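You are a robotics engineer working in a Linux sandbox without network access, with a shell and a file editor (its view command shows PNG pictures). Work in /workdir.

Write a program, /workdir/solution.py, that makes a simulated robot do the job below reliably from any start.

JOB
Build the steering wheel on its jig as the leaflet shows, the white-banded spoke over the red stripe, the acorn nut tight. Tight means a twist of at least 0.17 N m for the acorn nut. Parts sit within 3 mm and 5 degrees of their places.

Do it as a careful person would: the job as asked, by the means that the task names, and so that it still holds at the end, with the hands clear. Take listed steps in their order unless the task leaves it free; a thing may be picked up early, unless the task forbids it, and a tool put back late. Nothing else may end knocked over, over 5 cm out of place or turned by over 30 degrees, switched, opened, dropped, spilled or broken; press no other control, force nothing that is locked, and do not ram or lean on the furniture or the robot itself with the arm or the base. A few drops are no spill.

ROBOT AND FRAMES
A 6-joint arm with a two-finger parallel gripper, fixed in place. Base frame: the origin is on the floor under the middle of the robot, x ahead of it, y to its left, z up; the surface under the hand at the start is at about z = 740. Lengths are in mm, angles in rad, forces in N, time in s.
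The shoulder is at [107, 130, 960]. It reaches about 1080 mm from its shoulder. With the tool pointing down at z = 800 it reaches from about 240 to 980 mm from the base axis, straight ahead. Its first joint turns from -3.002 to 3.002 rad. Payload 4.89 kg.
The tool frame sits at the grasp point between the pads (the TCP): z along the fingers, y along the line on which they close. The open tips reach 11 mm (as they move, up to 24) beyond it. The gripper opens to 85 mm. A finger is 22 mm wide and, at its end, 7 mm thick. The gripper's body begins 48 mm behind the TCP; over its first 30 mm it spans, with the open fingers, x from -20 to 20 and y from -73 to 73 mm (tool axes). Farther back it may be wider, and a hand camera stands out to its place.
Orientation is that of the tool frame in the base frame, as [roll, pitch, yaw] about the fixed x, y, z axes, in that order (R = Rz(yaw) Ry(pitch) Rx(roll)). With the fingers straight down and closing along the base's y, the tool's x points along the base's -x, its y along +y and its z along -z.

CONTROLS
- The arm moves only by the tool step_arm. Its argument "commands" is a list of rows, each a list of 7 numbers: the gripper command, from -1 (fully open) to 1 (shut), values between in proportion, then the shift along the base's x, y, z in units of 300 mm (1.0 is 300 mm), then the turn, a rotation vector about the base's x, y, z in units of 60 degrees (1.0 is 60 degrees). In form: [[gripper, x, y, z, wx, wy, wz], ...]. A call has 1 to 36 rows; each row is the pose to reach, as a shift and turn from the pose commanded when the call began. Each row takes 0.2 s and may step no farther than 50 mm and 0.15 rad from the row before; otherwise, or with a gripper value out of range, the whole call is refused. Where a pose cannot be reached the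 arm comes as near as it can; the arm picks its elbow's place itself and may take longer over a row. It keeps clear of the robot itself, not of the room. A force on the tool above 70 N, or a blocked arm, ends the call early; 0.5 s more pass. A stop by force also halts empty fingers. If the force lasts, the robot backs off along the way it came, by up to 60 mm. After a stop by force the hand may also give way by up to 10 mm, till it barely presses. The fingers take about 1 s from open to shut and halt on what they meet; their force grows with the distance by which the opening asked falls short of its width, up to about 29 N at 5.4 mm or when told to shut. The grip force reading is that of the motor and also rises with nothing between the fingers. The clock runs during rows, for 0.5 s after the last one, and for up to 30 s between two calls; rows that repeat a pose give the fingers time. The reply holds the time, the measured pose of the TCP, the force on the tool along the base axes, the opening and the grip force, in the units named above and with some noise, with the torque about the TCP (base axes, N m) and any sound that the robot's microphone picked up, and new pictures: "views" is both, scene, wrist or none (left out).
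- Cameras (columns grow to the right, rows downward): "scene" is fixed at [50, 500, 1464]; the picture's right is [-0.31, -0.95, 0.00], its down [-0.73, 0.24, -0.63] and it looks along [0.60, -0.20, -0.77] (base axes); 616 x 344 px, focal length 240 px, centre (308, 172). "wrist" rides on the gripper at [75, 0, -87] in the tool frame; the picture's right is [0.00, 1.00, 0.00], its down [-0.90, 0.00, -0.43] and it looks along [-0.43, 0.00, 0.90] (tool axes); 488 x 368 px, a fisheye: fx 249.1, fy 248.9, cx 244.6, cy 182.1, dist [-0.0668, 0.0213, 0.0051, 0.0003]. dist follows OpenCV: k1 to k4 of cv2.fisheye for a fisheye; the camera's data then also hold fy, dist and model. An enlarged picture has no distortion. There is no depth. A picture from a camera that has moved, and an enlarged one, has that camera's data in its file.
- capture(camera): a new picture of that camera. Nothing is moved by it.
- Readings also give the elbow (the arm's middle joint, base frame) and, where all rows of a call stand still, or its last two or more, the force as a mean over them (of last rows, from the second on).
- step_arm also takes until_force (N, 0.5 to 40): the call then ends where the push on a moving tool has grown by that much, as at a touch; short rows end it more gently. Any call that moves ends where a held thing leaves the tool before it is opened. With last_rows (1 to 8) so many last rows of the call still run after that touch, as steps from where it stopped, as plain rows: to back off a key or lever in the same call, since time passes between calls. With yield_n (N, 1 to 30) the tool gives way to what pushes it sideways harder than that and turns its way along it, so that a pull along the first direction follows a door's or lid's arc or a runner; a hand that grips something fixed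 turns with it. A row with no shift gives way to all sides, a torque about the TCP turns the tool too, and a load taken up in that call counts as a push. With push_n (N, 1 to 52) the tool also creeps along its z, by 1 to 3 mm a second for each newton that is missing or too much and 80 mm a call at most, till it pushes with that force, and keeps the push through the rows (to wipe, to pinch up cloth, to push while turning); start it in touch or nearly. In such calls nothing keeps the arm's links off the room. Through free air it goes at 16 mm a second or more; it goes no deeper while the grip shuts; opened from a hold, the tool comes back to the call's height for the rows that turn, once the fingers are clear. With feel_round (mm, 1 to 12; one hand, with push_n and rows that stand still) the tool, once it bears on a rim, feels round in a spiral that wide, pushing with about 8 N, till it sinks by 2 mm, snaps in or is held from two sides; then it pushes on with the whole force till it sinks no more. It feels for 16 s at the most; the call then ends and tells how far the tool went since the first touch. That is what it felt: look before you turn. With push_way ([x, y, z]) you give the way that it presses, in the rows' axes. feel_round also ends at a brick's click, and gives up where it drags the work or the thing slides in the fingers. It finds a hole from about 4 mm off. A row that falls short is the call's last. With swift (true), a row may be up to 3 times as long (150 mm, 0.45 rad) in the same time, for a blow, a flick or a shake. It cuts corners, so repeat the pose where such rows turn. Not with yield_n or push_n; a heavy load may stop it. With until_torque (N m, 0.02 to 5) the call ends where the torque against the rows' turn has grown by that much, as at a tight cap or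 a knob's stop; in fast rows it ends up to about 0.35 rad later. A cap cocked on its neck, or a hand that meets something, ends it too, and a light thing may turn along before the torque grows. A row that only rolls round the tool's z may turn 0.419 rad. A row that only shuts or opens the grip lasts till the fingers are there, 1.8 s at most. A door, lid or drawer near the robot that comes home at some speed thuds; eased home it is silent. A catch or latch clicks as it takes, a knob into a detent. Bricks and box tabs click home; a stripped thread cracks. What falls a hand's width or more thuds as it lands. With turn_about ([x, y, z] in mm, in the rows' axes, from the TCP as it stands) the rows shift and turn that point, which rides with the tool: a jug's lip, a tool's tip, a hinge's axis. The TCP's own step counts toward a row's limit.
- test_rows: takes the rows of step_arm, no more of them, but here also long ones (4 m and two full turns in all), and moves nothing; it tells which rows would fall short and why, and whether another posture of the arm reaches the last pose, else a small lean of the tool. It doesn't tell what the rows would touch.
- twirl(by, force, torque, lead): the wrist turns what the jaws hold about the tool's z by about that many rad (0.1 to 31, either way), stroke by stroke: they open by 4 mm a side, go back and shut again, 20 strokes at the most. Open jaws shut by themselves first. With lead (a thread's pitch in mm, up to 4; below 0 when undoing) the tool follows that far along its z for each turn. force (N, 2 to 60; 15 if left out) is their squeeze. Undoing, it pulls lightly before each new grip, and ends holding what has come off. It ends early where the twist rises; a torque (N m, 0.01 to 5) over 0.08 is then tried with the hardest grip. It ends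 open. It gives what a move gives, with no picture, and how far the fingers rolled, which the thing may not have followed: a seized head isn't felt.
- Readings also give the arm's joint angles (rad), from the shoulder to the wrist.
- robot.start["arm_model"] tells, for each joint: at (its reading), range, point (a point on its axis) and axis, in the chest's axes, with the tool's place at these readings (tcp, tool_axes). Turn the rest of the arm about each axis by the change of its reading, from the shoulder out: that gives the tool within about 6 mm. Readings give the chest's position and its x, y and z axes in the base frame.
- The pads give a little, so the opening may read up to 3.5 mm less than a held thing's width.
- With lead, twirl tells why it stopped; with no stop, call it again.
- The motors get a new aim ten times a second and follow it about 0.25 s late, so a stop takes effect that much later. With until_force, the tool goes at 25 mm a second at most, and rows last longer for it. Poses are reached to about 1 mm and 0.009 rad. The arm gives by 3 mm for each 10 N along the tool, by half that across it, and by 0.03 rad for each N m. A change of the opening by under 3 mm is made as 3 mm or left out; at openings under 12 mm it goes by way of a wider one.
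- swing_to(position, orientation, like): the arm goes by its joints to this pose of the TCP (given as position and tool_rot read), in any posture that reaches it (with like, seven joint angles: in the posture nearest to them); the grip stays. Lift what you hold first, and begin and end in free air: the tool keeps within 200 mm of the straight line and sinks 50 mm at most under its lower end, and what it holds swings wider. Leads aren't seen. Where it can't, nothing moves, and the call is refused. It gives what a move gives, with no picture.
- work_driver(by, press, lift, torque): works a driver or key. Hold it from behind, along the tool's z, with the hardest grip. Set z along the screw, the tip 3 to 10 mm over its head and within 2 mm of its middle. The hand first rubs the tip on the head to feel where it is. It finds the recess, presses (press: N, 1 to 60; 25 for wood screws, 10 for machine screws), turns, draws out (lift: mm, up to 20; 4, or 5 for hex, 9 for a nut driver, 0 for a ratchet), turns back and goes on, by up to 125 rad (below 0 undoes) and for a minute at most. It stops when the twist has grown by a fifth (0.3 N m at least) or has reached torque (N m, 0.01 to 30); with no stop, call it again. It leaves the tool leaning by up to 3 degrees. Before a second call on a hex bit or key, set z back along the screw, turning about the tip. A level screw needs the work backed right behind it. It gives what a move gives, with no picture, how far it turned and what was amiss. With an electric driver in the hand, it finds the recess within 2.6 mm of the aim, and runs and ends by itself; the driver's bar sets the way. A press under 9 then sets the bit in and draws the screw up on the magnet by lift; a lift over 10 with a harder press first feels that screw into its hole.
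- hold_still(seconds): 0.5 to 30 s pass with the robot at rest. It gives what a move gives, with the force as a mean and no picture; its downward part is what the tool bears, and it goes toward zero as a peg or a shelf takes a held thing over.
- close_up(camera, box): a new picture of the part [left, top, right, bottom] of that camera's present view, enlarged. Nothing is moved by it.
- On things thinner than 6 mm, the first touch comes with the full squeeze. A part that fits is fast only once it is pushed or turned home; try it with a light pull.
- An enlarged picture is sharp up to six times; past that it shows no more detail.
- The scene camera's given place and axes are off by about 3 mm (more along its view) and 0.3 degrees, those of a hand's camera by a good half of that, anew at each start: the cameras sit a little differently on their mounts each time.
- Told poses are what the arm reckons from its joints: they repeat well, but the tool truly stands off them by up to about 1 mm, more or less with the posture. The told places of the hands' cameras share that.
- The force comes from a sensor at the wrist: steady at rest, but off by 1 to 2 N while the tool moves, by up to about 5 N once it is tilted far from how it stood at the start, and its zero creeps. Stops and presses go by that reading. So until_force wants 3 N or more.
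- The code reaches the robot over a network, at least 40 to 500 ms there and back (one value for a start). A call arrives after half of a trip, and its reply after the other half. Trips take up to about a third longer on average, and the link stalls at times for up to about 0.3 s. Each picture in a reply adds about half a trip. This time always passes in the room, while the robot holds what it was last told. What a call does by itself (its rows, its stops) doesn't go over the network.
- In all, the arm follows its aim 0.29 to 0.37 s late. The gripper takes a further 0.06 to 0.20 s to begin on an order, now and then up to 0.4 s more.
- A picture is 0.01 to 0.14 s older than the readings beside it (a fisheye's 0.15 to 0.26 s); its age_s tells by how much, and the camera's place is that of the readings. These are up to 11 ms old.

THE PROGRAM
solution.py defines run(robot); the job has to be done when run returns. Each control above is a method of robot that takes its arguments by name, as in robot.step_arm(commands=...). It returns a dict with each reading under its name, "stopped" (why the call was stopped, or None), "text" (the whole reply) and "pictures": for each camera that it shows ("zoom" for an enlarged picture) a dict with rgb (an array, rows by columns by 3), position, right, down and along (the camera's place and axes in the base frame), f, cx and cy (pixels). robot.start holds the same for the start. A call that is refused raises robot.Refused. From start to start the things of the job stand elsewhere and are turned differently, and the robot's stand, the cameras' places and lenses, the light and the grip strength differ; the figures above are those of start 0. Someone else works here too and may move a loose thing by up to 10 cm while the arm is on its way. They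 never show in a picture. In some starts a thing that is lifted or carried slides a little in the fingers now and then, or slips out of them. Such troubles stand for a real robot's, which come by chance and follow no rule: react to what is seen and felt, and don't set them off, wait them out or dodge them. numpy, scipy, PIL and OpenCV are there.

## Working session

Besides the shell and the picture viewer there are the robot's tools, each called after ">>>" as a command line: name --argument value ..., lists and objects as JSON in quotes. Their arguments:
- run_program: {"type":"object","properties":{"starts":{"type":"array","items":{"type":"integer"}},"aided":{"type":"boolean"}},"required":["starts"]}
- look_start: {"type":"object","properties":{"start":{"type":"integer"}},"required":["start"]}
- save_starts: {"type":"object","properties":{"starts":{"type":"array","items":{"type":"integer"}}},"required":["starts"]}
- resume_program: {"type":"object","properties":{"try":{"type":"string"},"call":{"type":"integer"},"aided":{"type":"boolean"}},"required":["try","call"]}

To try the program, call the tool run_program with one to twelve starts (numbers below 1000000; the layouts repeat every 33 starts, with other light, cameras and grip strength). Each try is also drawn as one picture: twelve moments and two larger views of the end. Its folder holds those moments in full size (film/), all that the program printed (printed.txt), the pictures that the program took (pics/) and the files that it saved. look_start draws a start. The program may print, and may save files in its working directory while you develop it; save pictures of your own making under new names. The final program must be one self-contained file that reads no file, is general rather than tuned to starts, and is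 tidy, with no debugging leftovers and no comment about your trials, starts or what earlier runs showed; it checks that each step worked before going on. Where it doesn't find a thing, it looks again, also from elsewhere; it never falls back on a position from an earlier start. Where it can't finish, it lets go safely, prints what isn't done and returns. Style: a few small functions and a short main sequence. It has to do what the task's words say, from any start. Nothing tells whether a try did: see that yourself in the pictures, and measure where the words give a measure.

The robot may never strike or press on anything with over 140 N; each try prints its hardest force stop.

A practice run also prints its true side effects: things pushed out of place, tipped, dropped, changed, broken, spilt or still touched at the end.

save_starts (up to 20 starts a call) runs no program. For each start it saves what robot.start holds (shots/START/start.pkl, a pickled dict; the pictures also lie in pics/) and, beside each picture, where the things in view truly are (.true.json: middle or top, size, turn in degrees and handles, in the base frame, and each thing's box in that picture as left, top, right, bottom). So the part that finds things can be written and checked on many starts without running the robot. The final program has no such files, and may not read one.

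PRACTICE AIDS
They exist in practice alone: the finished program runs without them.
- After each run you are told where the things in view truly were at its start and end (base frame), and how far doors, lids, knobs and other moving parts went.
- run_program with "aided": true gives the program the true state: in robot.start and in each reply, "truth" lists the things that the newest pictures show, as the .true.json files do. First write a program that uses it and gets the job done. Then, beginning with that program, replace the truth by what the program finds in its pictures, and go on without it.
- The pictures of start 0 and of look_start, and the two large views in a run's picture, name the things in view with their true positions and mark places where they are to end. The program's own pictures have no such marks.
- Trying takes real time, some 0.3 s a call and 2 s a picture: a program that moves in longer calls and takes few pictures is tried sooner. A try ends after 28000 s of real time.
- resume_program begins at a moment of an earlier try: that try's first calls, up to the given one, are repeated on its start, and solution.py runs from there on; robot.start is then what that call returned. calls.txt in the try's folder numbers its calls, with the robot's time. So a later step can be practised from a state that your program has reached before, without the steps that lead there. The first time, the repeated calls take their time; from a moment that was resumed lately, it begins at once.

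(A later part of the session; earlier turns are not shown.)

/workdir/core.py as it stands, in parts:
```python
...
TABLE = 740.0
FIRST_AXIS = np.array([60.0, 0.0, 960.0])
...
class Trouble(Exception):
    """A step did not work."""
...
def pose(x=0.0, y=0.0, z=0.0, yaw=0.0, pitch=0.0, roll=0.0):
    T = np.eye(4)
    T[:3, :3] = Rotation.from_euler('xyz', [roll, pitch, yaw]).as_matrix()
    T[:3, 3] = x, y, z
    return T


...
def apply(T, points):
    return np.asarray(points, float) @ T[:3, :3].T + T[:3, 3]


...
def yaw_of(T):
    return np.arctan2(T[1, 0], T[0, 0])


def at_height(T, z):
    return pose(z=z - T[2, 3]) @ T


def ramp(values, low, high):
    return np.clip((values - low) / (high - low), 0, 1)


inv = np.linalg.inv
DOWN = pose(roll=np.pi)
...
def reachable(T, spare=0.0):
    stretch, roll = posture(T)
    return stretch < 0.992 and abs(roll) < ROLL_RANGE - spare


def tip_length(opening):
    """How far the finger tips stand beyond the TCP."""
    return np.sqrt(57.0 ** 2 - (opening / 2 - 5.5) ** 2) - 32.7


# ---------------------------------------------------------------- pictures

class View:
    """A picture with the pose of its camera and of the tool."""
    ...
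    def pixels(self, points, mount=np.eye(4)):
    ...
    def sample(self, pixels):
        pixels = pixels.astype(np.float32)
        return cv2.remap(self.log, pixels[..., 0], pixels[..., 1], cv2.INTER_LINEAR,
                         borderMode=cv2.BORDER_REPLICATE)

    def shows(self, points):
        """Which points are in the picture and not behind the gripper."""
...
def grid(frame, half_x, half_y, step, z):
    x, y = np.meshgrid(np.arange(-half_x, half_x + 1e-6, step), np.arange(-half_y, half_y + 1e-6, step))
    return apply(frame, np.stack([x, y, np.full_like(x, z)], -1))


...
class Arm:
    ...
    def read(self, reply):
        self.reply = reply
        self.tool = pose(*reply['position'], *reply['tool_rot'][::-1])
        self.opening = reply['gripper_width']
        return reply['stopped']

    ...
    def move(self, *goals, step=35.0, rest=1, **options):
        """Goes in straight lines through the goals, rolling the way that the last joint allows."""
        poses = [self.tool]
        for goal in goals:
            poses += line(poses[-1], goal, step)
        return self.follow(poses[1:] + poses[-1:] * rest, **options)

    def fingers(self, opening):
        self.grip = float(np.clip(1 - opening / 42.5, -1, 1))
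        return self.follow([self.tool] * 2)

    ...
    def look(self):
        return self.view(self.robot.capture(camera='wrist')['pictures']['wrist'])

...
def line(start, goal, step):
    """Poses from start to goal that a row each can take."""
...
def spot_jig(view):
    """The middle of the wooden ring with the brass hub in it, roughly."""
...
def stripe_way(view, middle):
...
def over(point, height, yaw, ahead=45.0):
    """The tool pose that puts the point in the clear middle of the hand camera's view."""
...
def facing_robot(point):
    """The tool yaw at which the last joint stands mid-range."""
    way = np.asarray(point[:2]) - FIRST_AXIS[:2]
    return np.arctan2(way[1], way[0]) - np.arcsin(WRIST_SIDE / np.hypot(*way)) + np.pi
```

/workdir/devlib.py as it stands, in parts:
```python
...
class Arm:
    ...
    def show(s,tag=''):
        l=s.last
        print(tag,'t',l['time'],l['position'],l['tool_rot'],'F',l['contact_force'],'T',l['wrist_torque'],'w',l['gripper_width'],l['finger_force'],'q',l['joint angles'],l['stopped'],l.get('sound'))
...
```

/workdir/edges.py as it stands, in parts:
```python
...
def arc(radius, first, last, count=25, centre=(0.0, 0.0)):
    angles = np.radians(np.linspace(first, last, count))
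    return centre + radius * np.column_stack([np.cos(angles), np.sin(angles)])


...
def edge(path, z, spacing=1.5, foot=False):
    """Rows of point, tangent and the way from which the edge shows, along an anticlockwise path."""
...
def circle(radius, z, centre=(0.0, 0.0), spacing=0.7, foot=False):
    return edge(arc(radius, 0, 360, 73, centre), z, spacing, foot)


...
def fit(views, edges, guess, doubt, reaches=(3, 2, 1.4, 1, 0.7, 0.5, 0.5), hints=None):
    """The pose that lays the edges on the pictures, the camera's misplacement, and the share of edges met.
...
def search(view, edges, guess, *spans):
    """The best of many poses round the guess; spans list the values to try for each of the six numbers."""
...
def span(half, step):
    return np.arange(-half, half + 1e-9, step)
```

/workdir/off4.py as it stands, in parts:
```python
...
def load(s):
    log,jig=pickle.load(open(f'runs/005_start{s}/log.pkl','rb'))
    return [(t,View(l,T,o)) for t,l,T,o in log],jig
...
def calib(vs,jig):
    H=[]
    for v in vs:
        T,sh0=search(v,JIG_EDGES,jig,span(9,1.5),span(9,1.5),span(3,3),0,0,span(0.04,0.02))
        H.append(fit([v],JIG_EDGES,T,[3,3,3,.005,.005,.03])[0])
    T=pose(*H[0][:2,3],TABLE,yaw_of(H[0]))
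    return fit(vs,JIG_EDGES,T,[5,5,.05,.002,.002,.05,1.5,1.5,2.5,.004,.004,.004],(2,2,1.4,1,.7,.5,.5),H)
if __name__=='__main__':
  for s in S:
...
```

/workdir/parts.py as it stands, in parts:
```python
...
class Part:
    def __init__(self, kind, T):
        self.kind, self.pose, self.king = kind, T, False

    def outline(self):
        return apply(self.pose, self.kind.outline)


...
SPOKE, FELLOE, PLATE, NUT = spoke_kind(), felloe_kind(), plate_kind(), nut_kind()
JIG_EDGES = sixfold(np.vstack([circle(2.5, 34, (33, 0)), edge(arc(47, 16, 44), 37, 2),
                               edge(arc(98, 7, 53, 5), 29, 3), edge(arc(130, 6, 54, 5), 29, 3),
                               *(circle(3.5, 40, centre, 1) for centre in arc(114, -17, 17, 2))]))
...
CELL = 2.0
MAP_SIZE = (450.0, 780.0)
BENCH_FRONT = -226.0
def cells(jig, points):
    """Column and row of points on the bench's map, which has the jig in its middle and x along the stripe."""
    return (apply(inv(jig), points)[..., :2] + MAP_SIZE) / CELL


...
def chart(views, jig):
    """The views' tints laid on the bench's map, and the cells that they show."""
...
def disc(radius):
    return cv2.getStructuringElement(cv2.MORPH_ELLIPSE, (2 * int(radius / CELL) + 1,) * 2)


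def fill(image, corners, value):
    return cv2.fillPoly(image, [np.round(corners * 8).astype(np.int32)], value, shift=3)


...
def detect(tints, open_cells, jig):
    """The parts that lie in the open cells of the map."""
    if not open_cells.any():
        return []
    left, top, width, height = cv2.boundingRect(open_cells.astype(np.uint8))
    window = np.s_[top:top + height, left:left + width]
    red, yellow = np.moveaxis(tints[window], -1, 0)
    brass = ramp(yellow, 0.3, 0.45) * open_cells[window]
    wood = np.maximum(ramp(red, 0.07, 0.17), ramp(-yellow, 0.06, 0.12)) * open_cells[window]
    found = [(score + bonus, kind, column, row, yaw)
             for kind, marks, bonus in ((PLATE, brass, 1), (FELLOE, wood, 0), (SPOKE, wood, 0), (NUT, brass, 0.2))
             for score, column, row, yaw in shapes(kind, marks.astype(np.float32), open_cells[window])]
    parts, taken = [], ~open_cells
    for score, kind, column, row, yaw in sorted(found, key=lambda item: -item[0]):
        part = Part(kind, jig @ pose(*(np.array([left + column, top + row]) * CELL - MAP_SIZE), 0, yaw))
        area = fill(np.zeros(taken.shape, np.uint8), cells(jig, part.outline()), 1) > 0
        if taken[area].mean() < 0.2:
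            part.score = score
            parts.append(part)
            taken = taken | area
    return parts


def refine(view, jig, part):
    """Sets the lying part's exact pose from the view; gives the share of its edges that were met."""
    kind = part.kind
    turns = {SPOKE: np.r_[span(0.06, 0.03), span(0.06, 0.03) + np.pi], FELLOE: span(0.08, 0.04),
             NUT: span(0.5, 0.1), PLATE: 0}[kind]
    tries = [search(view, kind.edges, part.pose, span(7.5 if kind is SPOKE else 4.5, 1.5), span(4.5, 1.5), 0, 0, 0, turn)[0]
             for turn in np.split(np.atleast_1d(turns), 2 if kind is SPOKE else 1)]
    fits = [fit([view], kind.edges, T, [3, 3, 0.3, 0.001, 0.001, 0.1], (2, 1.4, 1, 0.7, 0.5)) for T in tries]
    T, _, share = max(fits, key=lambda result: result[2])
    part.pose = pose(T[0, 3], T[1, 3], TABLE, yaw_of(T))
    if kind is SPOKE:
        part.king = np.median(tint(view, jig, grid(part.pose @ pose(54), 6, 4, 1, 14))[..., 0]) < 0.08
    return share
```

```bash
cd /workdir && cat > bench.py <<'EOF'


# ---------------------------------------------------------------- the work place

MAP = grid(pose(), *MAP_SIZE, CELL, 0)
RADIUS = np.hypot(MAP[..., 0], MAP[..., 1])


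def find_jig(arm):
    """Looks for the jig, then measures it, and the hand camera's misplacement, from three sides."""
    guess = spot_jig(View(arm.robot.start['pictures']['scene']))
    elsewhere = list(FIRST_AXIS[:2] + arc(550, -60, 100, 5))
    for place in elsewhere if guess is None else [guess] + elsewhere:
        arm.move(over(place, TABLE + 300, facing_robot(place), 10))
        views = [arm.look()]
        middle = spot_jig(views[0])
        way = None if middle is None else stripe_way(views[0], middle)
        if way is None:
            continue
        jig = pose(*middle, TABLE, way)
        arm.move(over(middle, TABLE + 300, facing_robot(middle), 10))
        for turn in (-2.1, 0, 2.1):
            arm.move(over(middle, TABLE + 160, facing_robot(middle) + turn, 45))
            views.append(arm.look())
        hints = [fit([view], JIG_EDGES, search(view, JIG_EDGES, jig, span(9, 1.5), span(9, 1.5), span(3, 3), 0, 0,
                                               span(0.04, 0.02))[0], [3, 3, 3, 0.005, 0.005, 0.03])[0] for view in views]
        jig, mount, share = fit(views, JIG_EDGES, flat(hints[1]),
                                [5, 5, 0.05, 0.002, 0.002, 0.05, 1.5, 1.5, 2.5, 0.004, 0.004, 0.004],
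                                (2, 2, 1.4, 1, 0.7, 0.5, 0.5), hints)
        if share > 0.5:
            arm.mount = mount
            return flat(jig)
    raise Trouble('the jig was not found')


def leaflet_heights(tints):
    """The leaflet on the map: a slope that rises from its white front edge."""
    white = ramp(-tints[..., 1], 0.03, 0.1).astype(np.float32)
    found = []
    for yaw in span(0.4, 0.02):
        x, y, _ = np.moveaxis(grid(pose(yaw=-yaw), 110, 220, CELL, 0), -1, 0)
        behind, before = ((np.abs(x - middle) < 8) & (np.abs(y) < 210) for middle in (8, -12))
        score = cv2.filter2D(white, -1, behind / behind.sum() - before / before.sum(), borderType=cv2.BORDER_CONSTANT)
        score[MAP[..., 0] < 170] = 0
        found.append((score.max(), pose(*MAP.reshape(-1, 3)[score.argmax()], yaw)))
    score, frame = max(found, key=lambda item: item[0])
    x, y, _ = np.moveaxis(apply(inv(frame), MAP), -1, 0)
    return np.clip(2.6 * (x + 6), 0, 270) * (np.abs(y) < 225) * (score > 0.25)


def hand(opening):
    """Points on the outside of the hand, in the tool's frame."""
    tip, half = tip_length(opening), opening / 2
    slices = [(11, 11, half, half + 7.5, tip, 3), (11, 11, half, half + 9, tip - 8, 4),
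              (12, 12, half, half + 14, tip - 20, 6), (20, 20, half, half + 28, tip - 40, 10),
              (20, 20, 0, 73, -48, 12), (74, 94, 0, 45, -76, 12), (74, 94, 0, 45, -120, 20), (50, 50, 0, 50, -180, 25)]
    points = np.array([(x, y, z) for back, front, inner, outer, z, step in slices
                       for x in np.linspace(-back, front, 2 + int((back + front) / step))
                       for y in np.linspace(inner, outer, 2 + int((outer - inner) / step))])
    return np.vstack([points, points * [1, -1, 1]])


class Bench:
    """What stands where: the jig, the leaflet, the loose parts and those built in."""

    def __init__(self, arm):
        self.arm = arm
        self.jig = find_jig(arm)
        self.loose, self.built = [], []
        self.leaflet = None
        self.survey()

    def survey(self, shift=0.0):
        """Looks over the whole bench."""
        views = []
        for y in (540, 305, 70, -165, -400):
            above = over(apply(self.jig, [0, y + shift, 0]), TABLE + 290, yaw_of(self.jig) + np.pi / 2, 75)
            if not views:
                self.arm.move(at_height(self.arm.tool, TABLE + 290))
            self.arm.move(above)
            views.append(self.arm.look())
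        self.update(views)

    def update(self, views):
        """Finds anew the loose parts that the views show."""
        tints, seen = chart(views, self.jig)
        if self.leaflet is None:
            self.leaflet = leaflet_heights(tints)
        seen &= (self.heights([]) == 0) & (MAP[..., 0] > BENCH_FRONT)

        def holds(part):
            view = min(views, key=lambda view: np.linalg.norm((view.camera - part.pose)[:2, 3])
                       + 1000 * (1 - view.shows(part.outline()).mean()))
            return refine(view, self.jig, part) > 0.42

        shown = [part for part in self.loose if seen[self.area(part)].mean() > 0.6]
        self.loose = [part for part in self.loose if part not in shown]
        found = detect(tints, seen & (self.heights(self.loose) == 0), self.jig)
        for part in found + shown:
            if (self.heights(self.loose)[self.area(part)] > 0).mean() < 0.2 and holds(part):
                self.loose.append(part)

    def area(self, part):
        return fill(np.zeros(RADIUS.shape, np.uint8), cells(self.jig, part.outline()), 1) > 0

    def heights(self, parts):
        """The map of how high things stand: the jig, the leaflet, what is built and the given parts."""
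        top = np.select([RADIUS < 8, RADIUS < 47, np.abs(RADIUS - 114) < 16, RADIUS < 150], [64, 38, 29, 12])
        top = np.maximum(top, self.leaflet).astype(np.float32)
        for part in sorted(self.built + parts, key=lambda part: part.pose[2, 3]):
            area = self.area(part)
            top[area] = np.maximum(top[area], part.pose[2, 3] - TABLE + part.kind.height)
        return top

    def obstacles(self, without, margin):
        return cv2.dilate(self.heights([part for part in self.loose if part is not without]), disc(margin))

    def gap(self, top, points):
        """The least height of the points over the map."""
        column, row = np.clip(np.round(cells(self.jig, points)).astype(int), 0, np.subtract(top.shape[::-1], 1)).T
        return (points[:, 2] - TABLE - top[row, column]).min()

    def travel(self, goal, load=None):
        """Goes up, across and down to the goal, no higher than the hand and its load need to."""
        arm, top = self.arm, self.obstacles(load, 12)
        points = hand(arm.opening)
        if load:
            points = np.vstack([points, apply(inv(load.hold), load.kind.outline)])
        for height in np.arange(max(arm.tool[2, 3], goal[2, 3]), TABLE + 340, 8):
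            start, end = at_height(arm.tool, height), at_height(goal, height)
            if all(self.gap(top, apply(T, points)) > 10 for T in line(start, end, 10)):
                break
        if arm.move(start, end, goal):
            raise Trouble(f'the arm was stopped on its way: {arm.reply["stopped"]}')
EOF
python - <<'EOF'
import re
s=open('/workdir/core.py').read()
s=s.replace('''def ramp(''','''def raised(T, by):
    return pose(z=by) @ T


def flat(T):
    return pose(T[0, 3], T[1, 3], TABLE, yaw_of(T))


def ramp(''')
open('/workdir/core.py','w').write(s)
s=open('/workdir/parts.py').read()
s=s.replace("part.pose = pose(T[0, 3], T[1, 3], TABLE, yaw_of(T))","part.pose = flat(T)")
s=s.replace("self.kind, self.pose, self.king = kind, T, False","self.kind, self.pose, self.king, self.hold = kind, T, False, None")
open('/workdir/parts.py','w').write(s)
EOF
cat > t2.py <<'EOF'
import sys,pickle,json,time
exec(open('off4.py').read().split("if __name__")[0]); exec(open('bench.py').read())
rows=[]
for s in S:
    V,jig=load(s)
    jig,m,sh=calib([v for t,v in V if t in('jig','top')],jig); jig=flat(jig)
    for t,v in V: v.camera=v.camera@m
    vs=[v for t,v in V if t=='survey']; t0=time.time()
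    b=Bench.__new__(Bench); b.jig=jig; b.loose=[]; b.built=[]; b.leaflet=None
    b.update(vs)
    print(s,len(b.loose),[sum(p.kind is k for p in b.loose) for k in (SPOKE,FELLOE,PLATE,NUT)],sum(p.king for p in b.loose),round(time.time()-t0,1))
    pickle.dump((jig,b.leaflet,[(p.kind.name,p.pose,p.king) for p in b.loose]),open(f'/tmp/b{s}.pkl','wb'))
    P=grid(jig,*MAP_SIZE,CELL,0); tot=0;w=0
    for v in vs:
        sight=v.camera[:3,3]-P; steep=sight[...,2]/np.linalg.norm(sight,axis=-1)
        tr=v.shows(P)*(steep>0.45)*steep**10
        tot=tot+(np.exp(v.sample(v.pixels(P)))-12)*tr[...,None]; w=w+tr
    im=(tot/np.maximum(w,1e-9)[...,None]).clip(0,255).astype(np.uint8)
    h=(b.heights(b.loose)>0).astype(np.uint8); im[(cv2.dilate(h,disc(2))-h)>0]=(0,0,255)
    im=np.ascontiguousarray(np.rot90(im)[:,::-1][...,::-1])
    rows.append(cv2.resize(im[10:350,40:740],None,fx=.7,fy=.7,interpolation=cv2.INTER_AREA))
cv2.imwrite('m.png',np.vstack([np.hstack(rows[i:i+3]) for i in range(0,len(rows),3)]))
EOF
python t2.py
```

```text
1 14 [6, 6, 1, 1] 1 2.1
2 13 [6, 5, 1, 1] 1 2.1
3 14 [6, 6, 1, 1] 1 2.1
4 13 [6, 5, 1, 1] 1 2.0
5 14 [6, 6, 1, 1] 1 2.1
7 14 [6, 6, 1, 1] 1 2.1
8 14 [6, 6, 1, 1] 1 2.1
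12 14 [6, 6, 1, 1] 1 2.1
13 13 [6, 5, 1, 1] 1 2.1
14 14 [6, 6, 1, 1] 1 2.1
17 13 [6, 5, 1, 1] 1 2.3
18 14 [6, 6, 1, 1] 1 2.2
```

View /workdir/m.png

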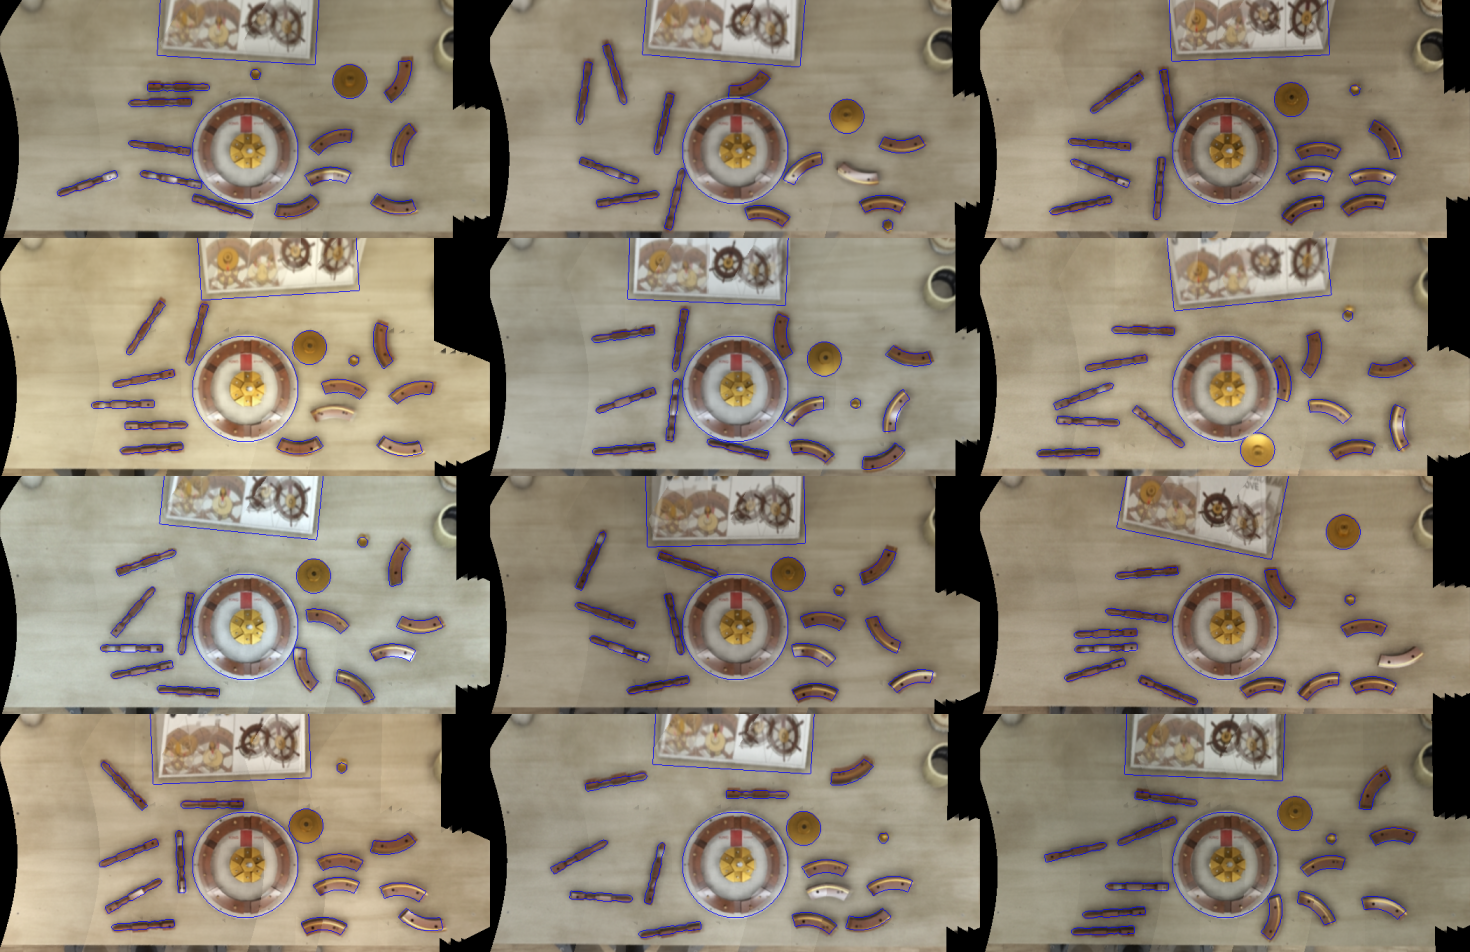

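```bash
cd /workdir && cat > t3.py <<'EOF'
import sys,pickle,json,time
exec(open('off4.py').read().split("if __name__")[0]); exec(open('bench.py').read())
rows=[]
for s in (2,4,13,17):
    V,jig=load(s)
    jig,m,sh=calib([v for t,v in V if t in('jig','top')],jig); jig=flat(jig)
    for t,v in V: v.camera=v.camera@m
    vs=[v for t,v in V if t=='survey']
    tints,seen=chart(vs,jig); op=seen&(RADIUS>150)&(MAP[...,0]>BENCH_FRONT)&(MAP[...,0]<240)
    for p in detect(tints,op,jig):
        if p.kind is FELLOE:
            P=p.pose.copy(); o=[]
            for v in vs:
                if v.shows(p.outline()).mean()>.9: p.pose=P; o.append((int(np.linalg.norm((v.camera-P)[:2,3])),round(refine(v,jig,p),2)))
            print(s,apply(inv(jig),P[:3,3])[:2].round(),round(float(p.score),2),o)
    red,yel=tints[...,0],tints[...,1]
    wood=np.maximum(ramp(red, 0.07, 0.17), ramp(-yel, 0.06, 0.12))
    im=np.hstack([np.rot90(x)[:,::-1][200:340,440:720] for x in (red*2+.5,yel*2+.5,wood)])
    rows.append((im.clip(0,1)*255).astype(np.uint8))
cv2.imwrite('m.png',cv2.resize(np.vstack(rows),None,fx=1.5,fy=1.5))
EOF
python t3.py
```

```text
2 [178. -42.] 0.99 [(208, np.float32(0.67))]
2 [-144. -420.] 0.98 [(150, np.float32(0.64))]
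2 [-174.  -94.] 0.97 [(234, np.float32(0.62))]
2 [  12. -478.] 0.94 [(309, np.float32(0.79)), (73, np.float32(0.67))]
2 [ -44. -190.] 0.68 [(258, np.float32(0.61)), (50, np.float32(0.5))]
2 [ -84. -732.] 0.59 [(339, np.float32(0.17))]
4 [ 124. -384.] 0.99 [(194, np.float32(0.72))]
4 [   0. -474.] 0.97 [(309, np.float32(0.81)), (167, np.float32(0.69))]
4 [   8. -282.] 0.97 [(353, np.float32(0.88)), (118, np.float32(0.75)), (75, np.float32(0.77))]
4 [-168. -154.] 0.94 [(166, np.float32(0.74))]
4 [-170. -438.] 0.51 [(164, np.float32(0.75))]
13 [ 106. -148.] 0.99 [(241, np.float32(0.69)), (108, np.float32(0.74))]
13 [   4. -396.] 0.96 [(231, np.float32(0.72)), (53, np.float32(0.79))]
13 [-164. -108.] 0.93 [(171, np.float32(0.83))]
13 [-160. -422.] 0.93 [(134, np.float32(0.83))]
13 [-158. -266.] 0.86 [(186, np.float32(0.76))]
13 [220. -66.] 0.65 [(257, np.float32(0.32))]
13 [-104. -746.] 0.58 [(387, np.float32(0.28))]
17 [-156. -228.] 0.97 [(165, np.float32(0.72))]
17 [  -4. -258.] 0.95 [(328, np.float32(0.88)), (93, np.float32(0.72))]
17 [-164. -382.] 0.95 [(270, np.float32(0.85)), (143, np.float32(0.78))]
17 [ -52. -438.] 0.75 [(277, np.float32(0.73)), (71, np.float32(0.66))]
17 [ -96. -744.] 0.63 [(377, np.float32(0.25))]
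```

View /workdir/m.png

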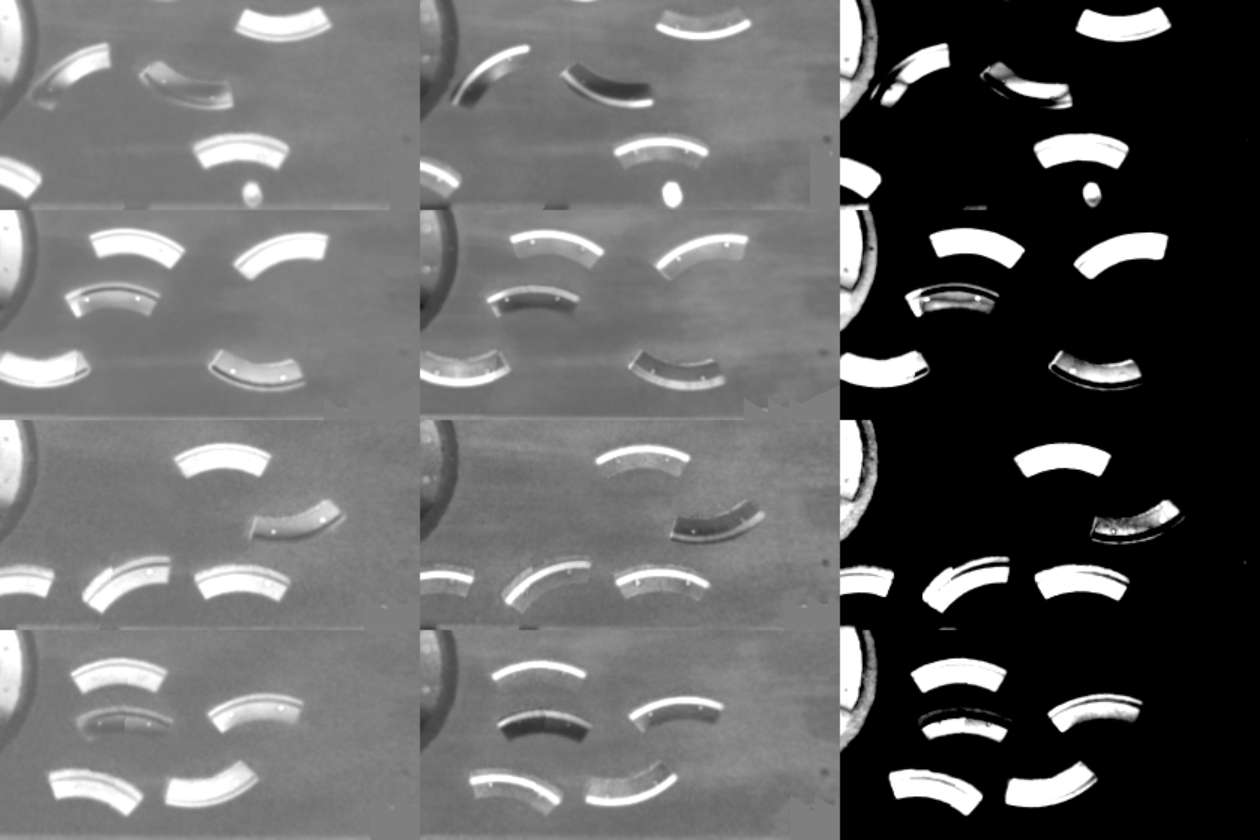

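```bash
cd /workdir && python - <<'EOF'
s=open('/workdir/parts.py').read()
s=s.replace("wood = np.maximum(ramp(red, 0.07, 0.17), ramp(-yellow, 0.06, 0.12)) * open_cells[window]","wood = ramp(np.hypot(1.4 * np.maximum(red, 0), yellow), 0.05, 0.12) * open_cells[window]")
open('/workdir/parts.py','w').write(s)
s=open('/workdir/t2.py').read()
s=s.replace("round(time.time()-t0,1))","round(time.time()-t0,1),np.sort([p.score for p in b.loose])[:3].round(2))")
open('/workdir/t2.py','w').write(s)
EOF
python t2.py
```

```text
1 14 [6, 6, 1, 1] 1 2.3 [0.86 0.89 0.92]
2 14 [6, 6, 1, 1] 1 2.2 [0.81 0.82 0.87]
3 14 [6, 6, 1, 1] 1 2.2 [0.84 0.93 0.93]
4 14 [6, 6, 1, 1] 1 2.2 [0.87 0.89 0.93]
5 14 [6, 6, 1, 1] 1 2.2 [0.84 0.85 0.9 ]
7 14 [6, 6, 1, 1] 1 2.1 [0.83 0.9  0.93]
8 14 [6, 6, 1, 1] 1 2.3 [0.81 0.9  0.93]
12 14 [6, 6, 1, 1] 1 2.2 [0.84 0.84 0.9 ]
13 14 [6, 6, 1, 1] 1 2.2 [0.74 0.87 0.93]
14 14 [6, 6, 1, 1] 1 2.1 [0.86 0.9  0.92]
17 14 [6, 6, 1, 1] 1 2.3 [0.82 0.82 0.83]
18 14 [6, 6, 1, 1] 1 2.2 [0.82 0.86 0.91]
```

```bash
cd /workdir && cat > main.py <<'EOF'


# ---------------------------------------------------------------- taking and moving parts

UPRIGHT = [(0, 0)]
LEANS = sorted(((pitch, roll) for pitch in span(0.7, 0.175) for roll in span(0.26, 0.13)),
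               key=lambda lean: abs(lean[0]) + 3 * abs(lean[1]))
LOOK_FROM = 60.0


def holds(kind, leans, floors):
    """Tool poses on the part, in its own frame, each with how awkward it is."""
    for floor in floors:
        for pitch, roll in leans:
            low = 11 * abs(np.sin(pitch)) + (kind.width / 2 + 7.5) * abs(np.sin(roll))
            if floor + low > kind.top - 2:
                continue
            for spot in kind.spots:
                hold = raised(spot, floor + low) @ pose(pitch=pitch, roll=roll) @ DOWN @ pose(z=-tip_length(kind.width))
                backward = hold[:3, 0] @ kind.key < 0
                yield (np.linalg.norm((spot - kind.spots[0])[:2, 3]) + 25 * backward + 8 * (floor - floors[0])
                       + 40 * abs(pitch) + 150 * abs(roll)), hold


def aim(seat, part, hold):
    """The seat, turned for a round part so that the tool needn't follow the part's own turn."""
    return seat @ pose(yaw=-yaw_of(hold)) if part.kind in (PLATE, NUT) else seat


def choose_grip(bench, part, seat=None, top=None):
    """The best free (hold, opening): one that also serves at the seat, or with no seat any that moves the part."""
    kind = part.kind
    top = bench.obstacles(part, 2) if top is None else top
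    if seat is None:
        options = holds(kind, LEANS, (min(kind.floor - 0.5, 3) if kind is not PLATE else 5, 13))
    else:
        options = holds(kind, UPRIGHT, (kind.floor, 13))
    here = bench.arm.tool[:3, 0]
    for _, hold in sorted(options, key=lambda option: option[0] - (part.pose @ option[1])[:3, 0] @ here):
        tool = part.pose @ hold
        if not (reachable(tool) and reachable(raised(tool, LOOK_FROM))):
            continue
        if seat is not None and not reachable(aim(seat, part, hold) @ hold):
            continue
        for opening in (kind.width + 18, kind.width + 12, kind.width + 7):
            if bench.gap(top, apply(tool, hand(opening))) > 0.5:
                return hold, opening
    return None


def free_place(bench, part, seat):
    """Where the held part can be laid down so that it is clear of the wheel and easy to take for its seat."""
    top, wide = bench.obstacles(part, 2), bench.obstacles(part, 24)
    wide[(RADIUS < 215) | (MAP[..., 0] < BENCH_FRONT + 30) | (MAP[..., 0] > 200)] = 99
    places = grid(bench.jig, 200, 500, 20, 0).reshape(-1, 3)
    places = places[np.abs(np.linalg.norm(places[:, :2] - FIRST_AXIS[:2], axis=1) - 620) < 220]
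    for place in places[np.argsort(np.linalg.norm(places - part.pose[:3, 3], axis=1))]:
        for turn in sorted(span(3.0, 0.5), key=abs):
            trial = Part(part.kind, pose(*place, yaw_of(part.pose) + turn))
            tool = trial.pose @ part.hold
            if (bench.gap(wide, trial.outline()) > -1 and reachable(tool) and reachable(raised(tool, LOOK_FROM))
                    and bench.gap(top, apply(tool, hand(part.kind.width + 12))) > 0.5
                    and choose_grip(bench, trial, seat, top)):
                return trial.pose
    raise Trouble('there is no free place on the bench')


def grasp(bench, part, hold, opening):
    arm, tool = bench.arm, part.pose @ hold
    arm.fingers(opening)
    arm.move(raised(tool, 28))
    if arm.move(tool, step=5, until_force=6):
        note('  grasp stopped', (arm.tool - tool)[:3, 3].round(1), arm.reply['contact_force'])  #D
        raise Trouble(f'the fingers met something on their way to the {part.kind.name}')
    part.hold = inv(part.pose) @ arm.tool
    arm.fingers(0)
    note('  gripped', arm.opening, arm.reply['finger_force'], arm.reply['contact_force'])  #D
    arm.move(raised(arm.tool, 30))
    check_grip(arm, part)


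def check_grip(arm, part):
    if abs(arm.opening + 1 - part.kind.width) > 3.5:
        raise Trouble(f'the {part.kind.name} is not in the fingers')


def release(arm, part):
    arm.fingers(part.kind.width + 12)
    part.hold = None
    arm.move(raised(arm.tool, LOOK_FROM))


def set_down(bench, part, place):
    arm, tool = bench.arm, place @ part.hold
    bench.travel(raised(tool, 25), part)
    check_grip(arm, part)
    arm.move(raised(tool, -6), step=4, until_force=4)
    part.pose = place
    release(arm, part)


def approach(bench, choose, seat):
    """Goes over the part that choose names until a look from there bears the plan out; gives part and grip."""
    arm = bench.arm
    for look in range(6):
        part = choose()
        direct = choose_grip(bench, part, seat) if seat is not None else None
        grip = direct or choose_grip(bench, part)
        if not grip:
            raise Trouble(f'the {part.kind.name} cannot be gripped where it lies')
        above = raised(part.pose @ grip[0], LOOK_FROM)
        away = inv(arm.tool) @ above
        note(' approach', part.kind.name, local(bench, part.pose), 'direct' if direct else 'rough', grip[0][:3, 3].round(), grip[1])  #D
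        if look and (np.linalg.norm(away[:3, 3]) < 8 + 4 * look and away[0, 0] > 0.95 or look == 5):
            return part, grip, bool(direct)
        bench.travel(above)
        arm.fingers(85)
        bench.update([arm.look()])


# ---------------------------------------------------------------- fitting parts

def find_in_hand(arm, part):
    """Measures how the part sits in the fingers."""
    view, kind = arm.look(), part.kind
    centre = pose(z=tip_length(kind.width) - 4)
    frame = arm.tool @ centre
    edges = np.hstack([apply(inv(part.hold @ centre), kind.edges[:, :3]),
                       *(kind.edges[:, k:k + 3] @ part.hold[:3, :3] for k in (3, 6))])
    guess, _ = search(view, edges, frame, span(6, 1.5), 0, span(3, 1.5), 0, span(0.06, 0.03), 0)
    found, _, share = fit([view], edges, guess, [3, 0.4, 1, 0.004, 0.03, 0.006], (2, 1.4, 1, 0.7, 0.5, 0.5))
    d = inv(frame) @ found; note('  in hand', d[:3, 3].round(2), (1000 * cv2.Rodrigues(d[:3, :3])[0].ravel()).round(), round(float(share), 2))  #D
    keep('hand', view, kind.name, arm.tool @ inv(part.hold), found @ inv(part.hold @ centre))  #D
    part.pose = found @ inv(part.hold @ centre)
    part.hold = inv(part.pose) @ arm.tool
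    return share


def line_up(arm, part, target):
    """Brings the held part to the target; the last corrections are for its hole."""
    arm.move(target @ part.hold)
    for _ in range(3):
        miss = apply(target, part.kind.key) - apply(arm.tool @ inv(part.hold), part.kind.key)
        if np.hypot(*miss[:2]) < 0.3:
            break
        arm.move(pose(*miss[:2]) @ arm.tool)
    note('  lined up', miss.round(2), _)  #D


def insert(bench, part, seat):
    arm, kind = bench.arm, part.kind
    seat = aim(seat, part, part.hold)
    rise = {SPOKE: 21, FELLOE: 21, PLATE: 29, NUT: 14}[kind]
    bench.travel(raised(seat @ part.hold, rise + 2), part)
    for attempt in range(3):
        check_grip(arm, part)
        find_in_hand(arm, part)
        line_up(arm, part, raised(seat, rise))
        arm.move(raised(arm.tool, -rise - 4), step=3, until_force=6)
        off = inv(seat) @ arm.tool @ inv(part.hold)
        note('  down', off[:3, 3].round(2), arm.reply['stopped'], arm.reply['contact_force'], arm.reply['wrist_torque'])  #D
        if kind is NUT:
            return
        find_in_hand(arm, part)
        off = inv(seat) @ part.pose
        note('  sits', off[:3, 3].round(2), (1000 * cv2.Rodrigues(off[:3, :3])[0].ravel()).round())  #D
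        if apply(off, kind.outline)[:, 2].max() < 2.5:
            release(arm, part)
            keep('seated', arm.look(), kind.name, seat, seat)  #D
            part.pose = seat
            bench.loose.remove(part)
            bench.built.append(part)
            return
        arm.move(raised(arm.tool, rise - off[2, 3] + 2))
    raise Trouble(f'the {kind.name} does not go into its place')


# ---------------------------------------------------------------- the job

def wanted(bench, kind, king):
    """The loose part of that kind that lies nearest to the jig."""
    for shift in (0, 60, None):
        parts = [part for part in bench.loose if part.kind is kind and (part.king or not king)]
        if parts:
            return min(parts, key=lambda part: np.linalg.norm(part.outline() - bench.jig[:3, 3], axis=1).min())
        if shift is None:
            raise Trouble(f'no {kind.name} was found')
        note('  survey')  #D
        bench.survey(shift)


def install(bench, kind, seat, king):
    for _ in range(4):
        part, grip, direct = approach(bench, lambda: wanted(bench, kind, king), seat)
        grasp(bench, part, *grip)
        if direct:
            return insert(bench, part, seat)
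        set_down(bench, part, free_place(bench, part, seat))


def steps(jig):
    round_the_jig = [jig @ pose(yaw=k * np.pi / 3) for k in range(6)]
    middle = pose(*jig[:3, 3], facing_robot(jig[:3, 3]))
    return ([('king spoke' if k == 0 else f'spoke {k + 1}', SPOKE, T @ pose(105, 0, 20)) for k, T in enumerate(round_the_jig)]
            + [(f'felloe {k + 1}', FELLOE, T @ pose(114, 0, 29)) for k, T in enumerate(round_the_jig)]
            + [('hub plate', PLATE, raised(middle, 38)), ('acorn nut', NUT, raised(middle, 53))])


def run(robot):
    arm = Arm(robot)
    try:
        bench = Bench(arm)
        note('jig', bench.jig[:2, 3].round(1), arm.mount[:3, 3].round(1), len(bench.loose))  #D
        for name, kind, seat in steps(bench.jig):
            note(name, arm.reply['time'])  #D
            checkpoint(bench, name)  #D
            install(bench, kind, seat, name == 'king spoke')
        checkpoint(bench, 'end')  #D
    except Trouble as trouble:
        print('Not done:', trouble)
    finally:  #D
        dump()  #D
EOF
cat > dev.py <<'EOF'


import pickle
KEPT = []
def note(*a):
    with open('dev.txt', 'a') as f: print(*a, file=f)
def keep(tag, view, name, guess, found):
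    KEPT.append((tag, view.lens, view.camera, view.tool, view.opening, name, guess, found))
def local(bench, T):
    L = inv(bench.jig) @ T
    return '(%.0f %.0f %.0fd)' % (L[0, 3], L[1, 3], np.degrees(yaw_of(L)))
STATES = {}
def checkpoint(bench, name):
    f = lambda ps: [(p.kind.name, p.pose, p.king, p.hold) for p in ps]
    STATES[name] = dict(jig=bench.jig, mount=bench.arm.mount, loose=f(bench.loose), built=f(bench.built), time=bench.arm.reply['time'], leaflet=bench.leaflet.astype(np.float16) if not STATES else None)
def dump():
    pickle.dump((KEPT, STATES), open('kept.pkl', 'wb'))
EOF
cat > build.py <<'EOF'
import sys
final = 'final' in sys.argv
s = ''.join(open(f).read() for f in ('core.py', 'edges.py', 'parts.py', 'bench.py', 'main.py'))
if final:
    s = ''.join(l for l in s.splitlines(True) if not l.rstrip().endswith('#D'))
else:
    s += open('dev.py').read()
    for extra in sys.argv[1:]: s += open(extra).read()
open('solution.py', 'w').write(s)
compile(s, 'solution.py', 'exec')
EOF
python build.py && cat > t4.py <<'EOF'
import time
exec(open('solution.py').read())
KINDS={k.name:k for k in (SPOKE,FELLOE,PLATE,NUT)}
class A: tool=DOWN
for s in [1,2,3,4,5,7,8,12,13,14,17,18]:
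    jig,leaf,ps=pickle.load(open(f'/tmp/b{s}.pkl','rb'))
    b=Bench.__new__(Bench); b.jig=jig; b.built=[]; b.leaflet=leaf; b.arm=A; b.loose=[Part(KINDS[n],T) for n,T,k in ps]
    seats={k:T for n,k,T in steps(jig)}; out=''; t0=time.time()
    for p in b.loose:
        g=choose_grip(b,p,seats[p.kind])
        if not g:
            g=choose_grip(b,p); out+=f' [{p.kind.name} rough '
            if g:
                p.hold=g[0]; out+=f'{np.degrees(np.arcsin(g[0][2,:2])).round()} z{g[0][2,3]:.0f} -> {local(b,p.pose)} {local(b,free_place(b,p,seats[p.kind]))}]'
            else: out+='NONE]'
        elif g[1]<p.kind.width+18 or abs(g[0][2,3]-tip_length(p.kind.width)-p.kind.floor)>.1 or np.abs((g[0]-p.kind.spots[0])[:2,3]).max()>1: out+=f' {p.kind.name}{g[0][:3,3].round()}o{g[1]}'
    print(s,out,round(time.time()-t0,1))
EOF
python t4.py
```

```text
1  [hub plate rough [10.  0.] z29 -> (198 -299 0d) (80 380 0d)] [acorn nut rough [-10.   0.] z28 -> (218 -29 6d) (180 -140 -51d)] [felloe rough [30.  0.] z29 -> (197 -445 -116d) (20 -360 -116d)] spoke[ 9. -0. 37.]o36 0.5
2  felloe[-0.  0. 33.]o44 0.1
3  0.1
4  felloe[-4. 31. 33.]o50 [felloe rough [20.  0.] z29 -> (122 -385 99d) (-80 -400 157d)] 0.1
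5  spoke[ 9. -0. 37.]o36 0.1
7  felloe[ -4. -31.  33.]o50 felloe[-0.  0. 36.]o50 [acorn nut rough [10.  0.] z28 -> (208 -350 -26d) (60 -320 -55d)] 0.1
8  [acorn nut rough [10.  0.] z28 -> (242 -335 10d) (160 -280 10d)] [felloe rough [10.  0.] z28 -> (179 -431 76d) (100 -340 76d)] spoke[19. -0. 34.]o25 0.1
12  [felloe rough [-30.   0.] z29 -> (165 -412 -136d) (-80 -380 138d)] spoke[-0. -0. 34.]o25 spoke[-0. -0. 34.]o36 0.1
13  [hub plate rough [30.  0.] z30 -> (270 -337 -0d) (40 -260 -29d)] felloe[ 0.  0. 33.]o44 0.1
14  [acorn nut rough [40.  0.] z28 -> (277 -275 -30d) (-100 -360 -59d)] felloe[ -4. -31.  33.]o50 0.2
17  felloe[ -9. -45.  33.]o50 0.1
18  [felloe rough [20.  0.] z29 -> (87 -477 2d) (0 -380 88d)] [felloe rough [30.  0.] z29 -> (216 -419 57d) (-20 -400 29d)] 0.2
```

>>> run_program --starts '[3]'

```text
start 3: the program ran to its end; ended at 151 s after 88 calls; force stops 0; side effects: wh spoke1 is still touched; picture: runs/007_start3/film.png
truly, at the start (base frame, mm): king spoke middle [213.0, 507.0, 749.0], turned 113.0 degrees; wheel spoke middle [301.0, 357.0, 749.0], turned -140.0 degrees; wheel spoke middle [270.0, 566.0, 749.0], turned 130.0 degrees; wheel spoke middle [405.0, 634.0, 749.0], turned 171.0 degrees; wheel spoke middle [495.0, 516.0, 749.0], turned -126.0 degrees; wheel spoke middle [107.0, 480.0, 749.0], turned 147.0 degrees; rim felloe middle [552.0, 26.0, 749.0], turned 70.0 degrees; rim felloe middle [685.0, -87.0, 749.0], turned 57.0 degrees; rim felloe middle [634.0, 80.0, 749.0], turned 47.0 degrees; rim felloe middle [756.0, -50.0, 749.0], turned 45.0 degrees; rim felloe middle [698.0, 111.0, 749.0], turned 46.0 degrees; rim felloe middle [858.0, -3.0, 749.0], turned -8.0 degrees; hub plate middle [748.0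, 269.0, 748.0], turned 108.0 degrees; acorn nut middle [896.0, 159.0, 753.0], turned 62.0 degrees
truly, at the end (base frame, mm): king spoke middle [584.0, 372.0, 769.0], turned 45.0 degrees; wheel spoke middle [410.0, 326.0, 788.0], turned 165.0 degrees; wheel spoke middle [270.0, 566.0, 749.0], turned 130.0 degrees; wheel spoke middle [405.0, 634.0, 749.0], turned 171.0 degrees; wheel spoke middle [484.0, 399.0, 769.0], turned 105.0 degrees; wheel spoke middle [107.0, 480.0, 749.0], turned 147.0 degrees; rim felloe middle [552.0, 26.0, 749.0], turned 70.0 degrees; rim felloe middle [634.0, 80.0, 749.0], turned 47.0 degrees; rim felloe middle [858.0, -3.0, 749.0], turned -8.0 degrees; hub plate middle [748.0, 269.0, 748.0], turned 108.0 degrees; acorn nut middle [896.0, 159.0, 753.0], turned 62.0 degrees
Not done: the spoke does not go into its place
```

```bash
cd /workdir && cat runs/007_start3/dev.txt; cat > show.py <<'EOF'
import sys
exec(open('solution.py').read())
KINDS={k.name:k for k in (SPOKE,FELLOE,PLATE,NUT)}
def kept(run):
    K,S=pickle.load(open(f'runs/{run}/kept.pkl','rb')); out=[]
    for tag,lens,cam,tool,op,name,guess,found in K:
        v=View(lens,tool,op); v.camera=cam; out.append((tag,v,KINDS.get(name),guess,found))
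    return out,S
def draw(view,edges,T,k=2,im=None,col=(0,255,0)):
    if im is None: im=cv2.resize(view.rgb[:,:,::-1],None,fx=k,fy=k,interpolation=cv2.INTER_CUBIC)
    P=apply(T,edges[:,:3]); s=view.camera[:3,3]-P
    seen=view.shows(P)&((edges[:,6:]@T[:3,:3].T*s).sum(1)>0.1*np.linalg.norm(s,axis=1))
    for u in (view.pixels(P[seen])+0.5)*k-0.5: cv2.circle(im,(int(u[0]*16),int(u[1]*16)),10,col,-1,cv2.LINE_AA,4)
    return im
if __name__=='__main__':
    K,S=kept(sys.argv[1]); ims=[]
    if len(sys.argv)==2: print([(i,k[0],k[2].name[:2]) for i,k in enumerate(K)]); sys.exit()
    jig=list(S.values())[0]['jig']; k=1.5 if len(sys.argv)<=6 else 1
    for i in map(int,sys.argv[2:]):
        tag,v,kind,g,f=K[i]; im=draw(v,kind.edges,f,k); draw(v,JIG_EDGES,jig,k,im,(255,128,0)); cv2.putText(im,f'{i} {tag}',(5,15),0,.5,(0,255,255)); ims.append(im)
    n=2 if k>1 else 3
    while len(ims)%n and len(ims)>1: ims.append(ims[0]*0)
    cv2.imwrite('m.png',np.vstack([np.hstack(ims[i:i+n]) for i in range(0,len(ims),n)]))
EOF
python show.py 007_start3
```

```text
jig [509.9 298.5] [-1.   1.3 -4.4] 14
king spoke 37.4
 approach spoke (-62 358 68d) direct [ 9. -0. 34.] 36
 approach spoke (-62 358 68d) direct [ 9. -0. 34.] 36
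  gripped 18.0 23.8 [0.3, -0.7, 0.9]
  in hand [ 0.59  0.52 -1.72] [ 0. -1.  8.] 0.63
  lined up [0.4  0.12 0.5 ] 2
  down [-0.51 -0.81  1.7 ] stopped in row 9: the force on the tool changed by as much as was asked; the commanded pose now lies on the row's line, as far along as the tool got [0.5, -0.3, 0.5] [0.05, 0.02, 0.02]
  in hand [0.29 0.14 1.77] [ 0. 11. -2.] 0.79
  sits [-0.93 -0.69  0.04] [ 1.  9. -2.]
spoke 2 72.5
 approach spoke (143 164 -171d) direct [ 9. -0. 34.] 36
 approach spoke (143 164 -171d) direct [ 9. -0. 34.] 36
  gripped 18.0 23.9 [0.2, 0.1, 0.7]
  in hand [-1.33 -0.01 -0.13] [-0.  2. -1.] 0.73
  lined up [ 0.75 -0.49 -0.14] 2
  down [-0.18 -0.64  0.16] stopped in row 10: the force on the tool changed by as much as was asked; the commanded pose now lies on the row's line, as far along as the tool got [-0.2, -0.2, 0.9] [0.03, -0.05, 0.02]
  in hand [ 0.33  0.   -0.4 ] [ 0. 17.  1.] 0.68
  sits [-0.74 -0.62  0.69] [-5. 19. -1.]
spoke 3 110.3
 approach spoke (-108 189 175d) direct [ 9.  0. 34.] 36
 approach spoke (-106 190 175d) direct [ 9.  0. 34.] 36
  gripped 18.0 24.0 [-0.2, -0.1, 1.0]
  in hand [ 0.11  0.13 -0.52] [-0. 25.  3.] 0.66
  lined up [-0.1  -0.01 -0.14] 2
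  down [-0.41 -0.62  0.81] stopped in row 10: the force on the tool changed by as much as was asked; the commanded pose now lies on the row's line, as far along as the tool got [-0.3, -0.6, 0.6] [0.1, -0.06, 0.02]
  in hand [ 0.94 -0.12 -2.5 ] [ -0. -11.   1.] 0.79
  sits [ 0.44 -0.48  3.39] [-3.  9. -3.]
  in hand [ 0.02  0.14 -1.47] [ -0. -30.   4.] 0.8
  lined up [-0.22 -0.04 -0.46] 0
  down [-0.03  0.09  4.39] stopped in row 9: the force on the tool changed by as much as was asked; the commanded pose now lies on the row's line, as far along as the tool got [-0.2, -0.1, 0.8] [0.04, -0.06, -0.02]
  in hand [-0.18 -0.23  0.49] [-0. -8. -1.] 0.75
  sits [-0.27  0.3   3.96] [-2.  9.  4.]
  in hand [ 0.25 -0.06  0.1 ] [-0.  2.  1.] 0.71
  lined up [ 0.15 -0.33 -0.55] 2
  down [-0.3  -0.14  3.92] stopped in row 9: the force on the tool changed by as much as was asked; the commanded pose now lies on the row's line, as far along as the tool got [0.2, -0.3, 0.7] [0.04, -0.06, 0.02]
  in hand [-0.3   0.01  0.2 ] [ 0. -2.  0.] 0.78
  sits [-0.62 -0.15  3.72] [ 3.  5. -6.]
[(0, 'hand', 'sp'), (1, 'hand', 'sp'), (2, 'seated', 'sp'), (3, 'hand', 'sp'), (4, 'hand', 'sp'), (5, 'seated', 'sp'), (6, 'hand', 'sp'), (7, 'hand', 'sp'), (8, 'hand', 'sp'), (9, 'hand', 'sp'), (10, 'hand', 'sp'), (11, 'hand', 'sp')]
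```

```bash
cd /workdir && python show.py 007_start3 0 5 6 11
```

```text
(no output)
```

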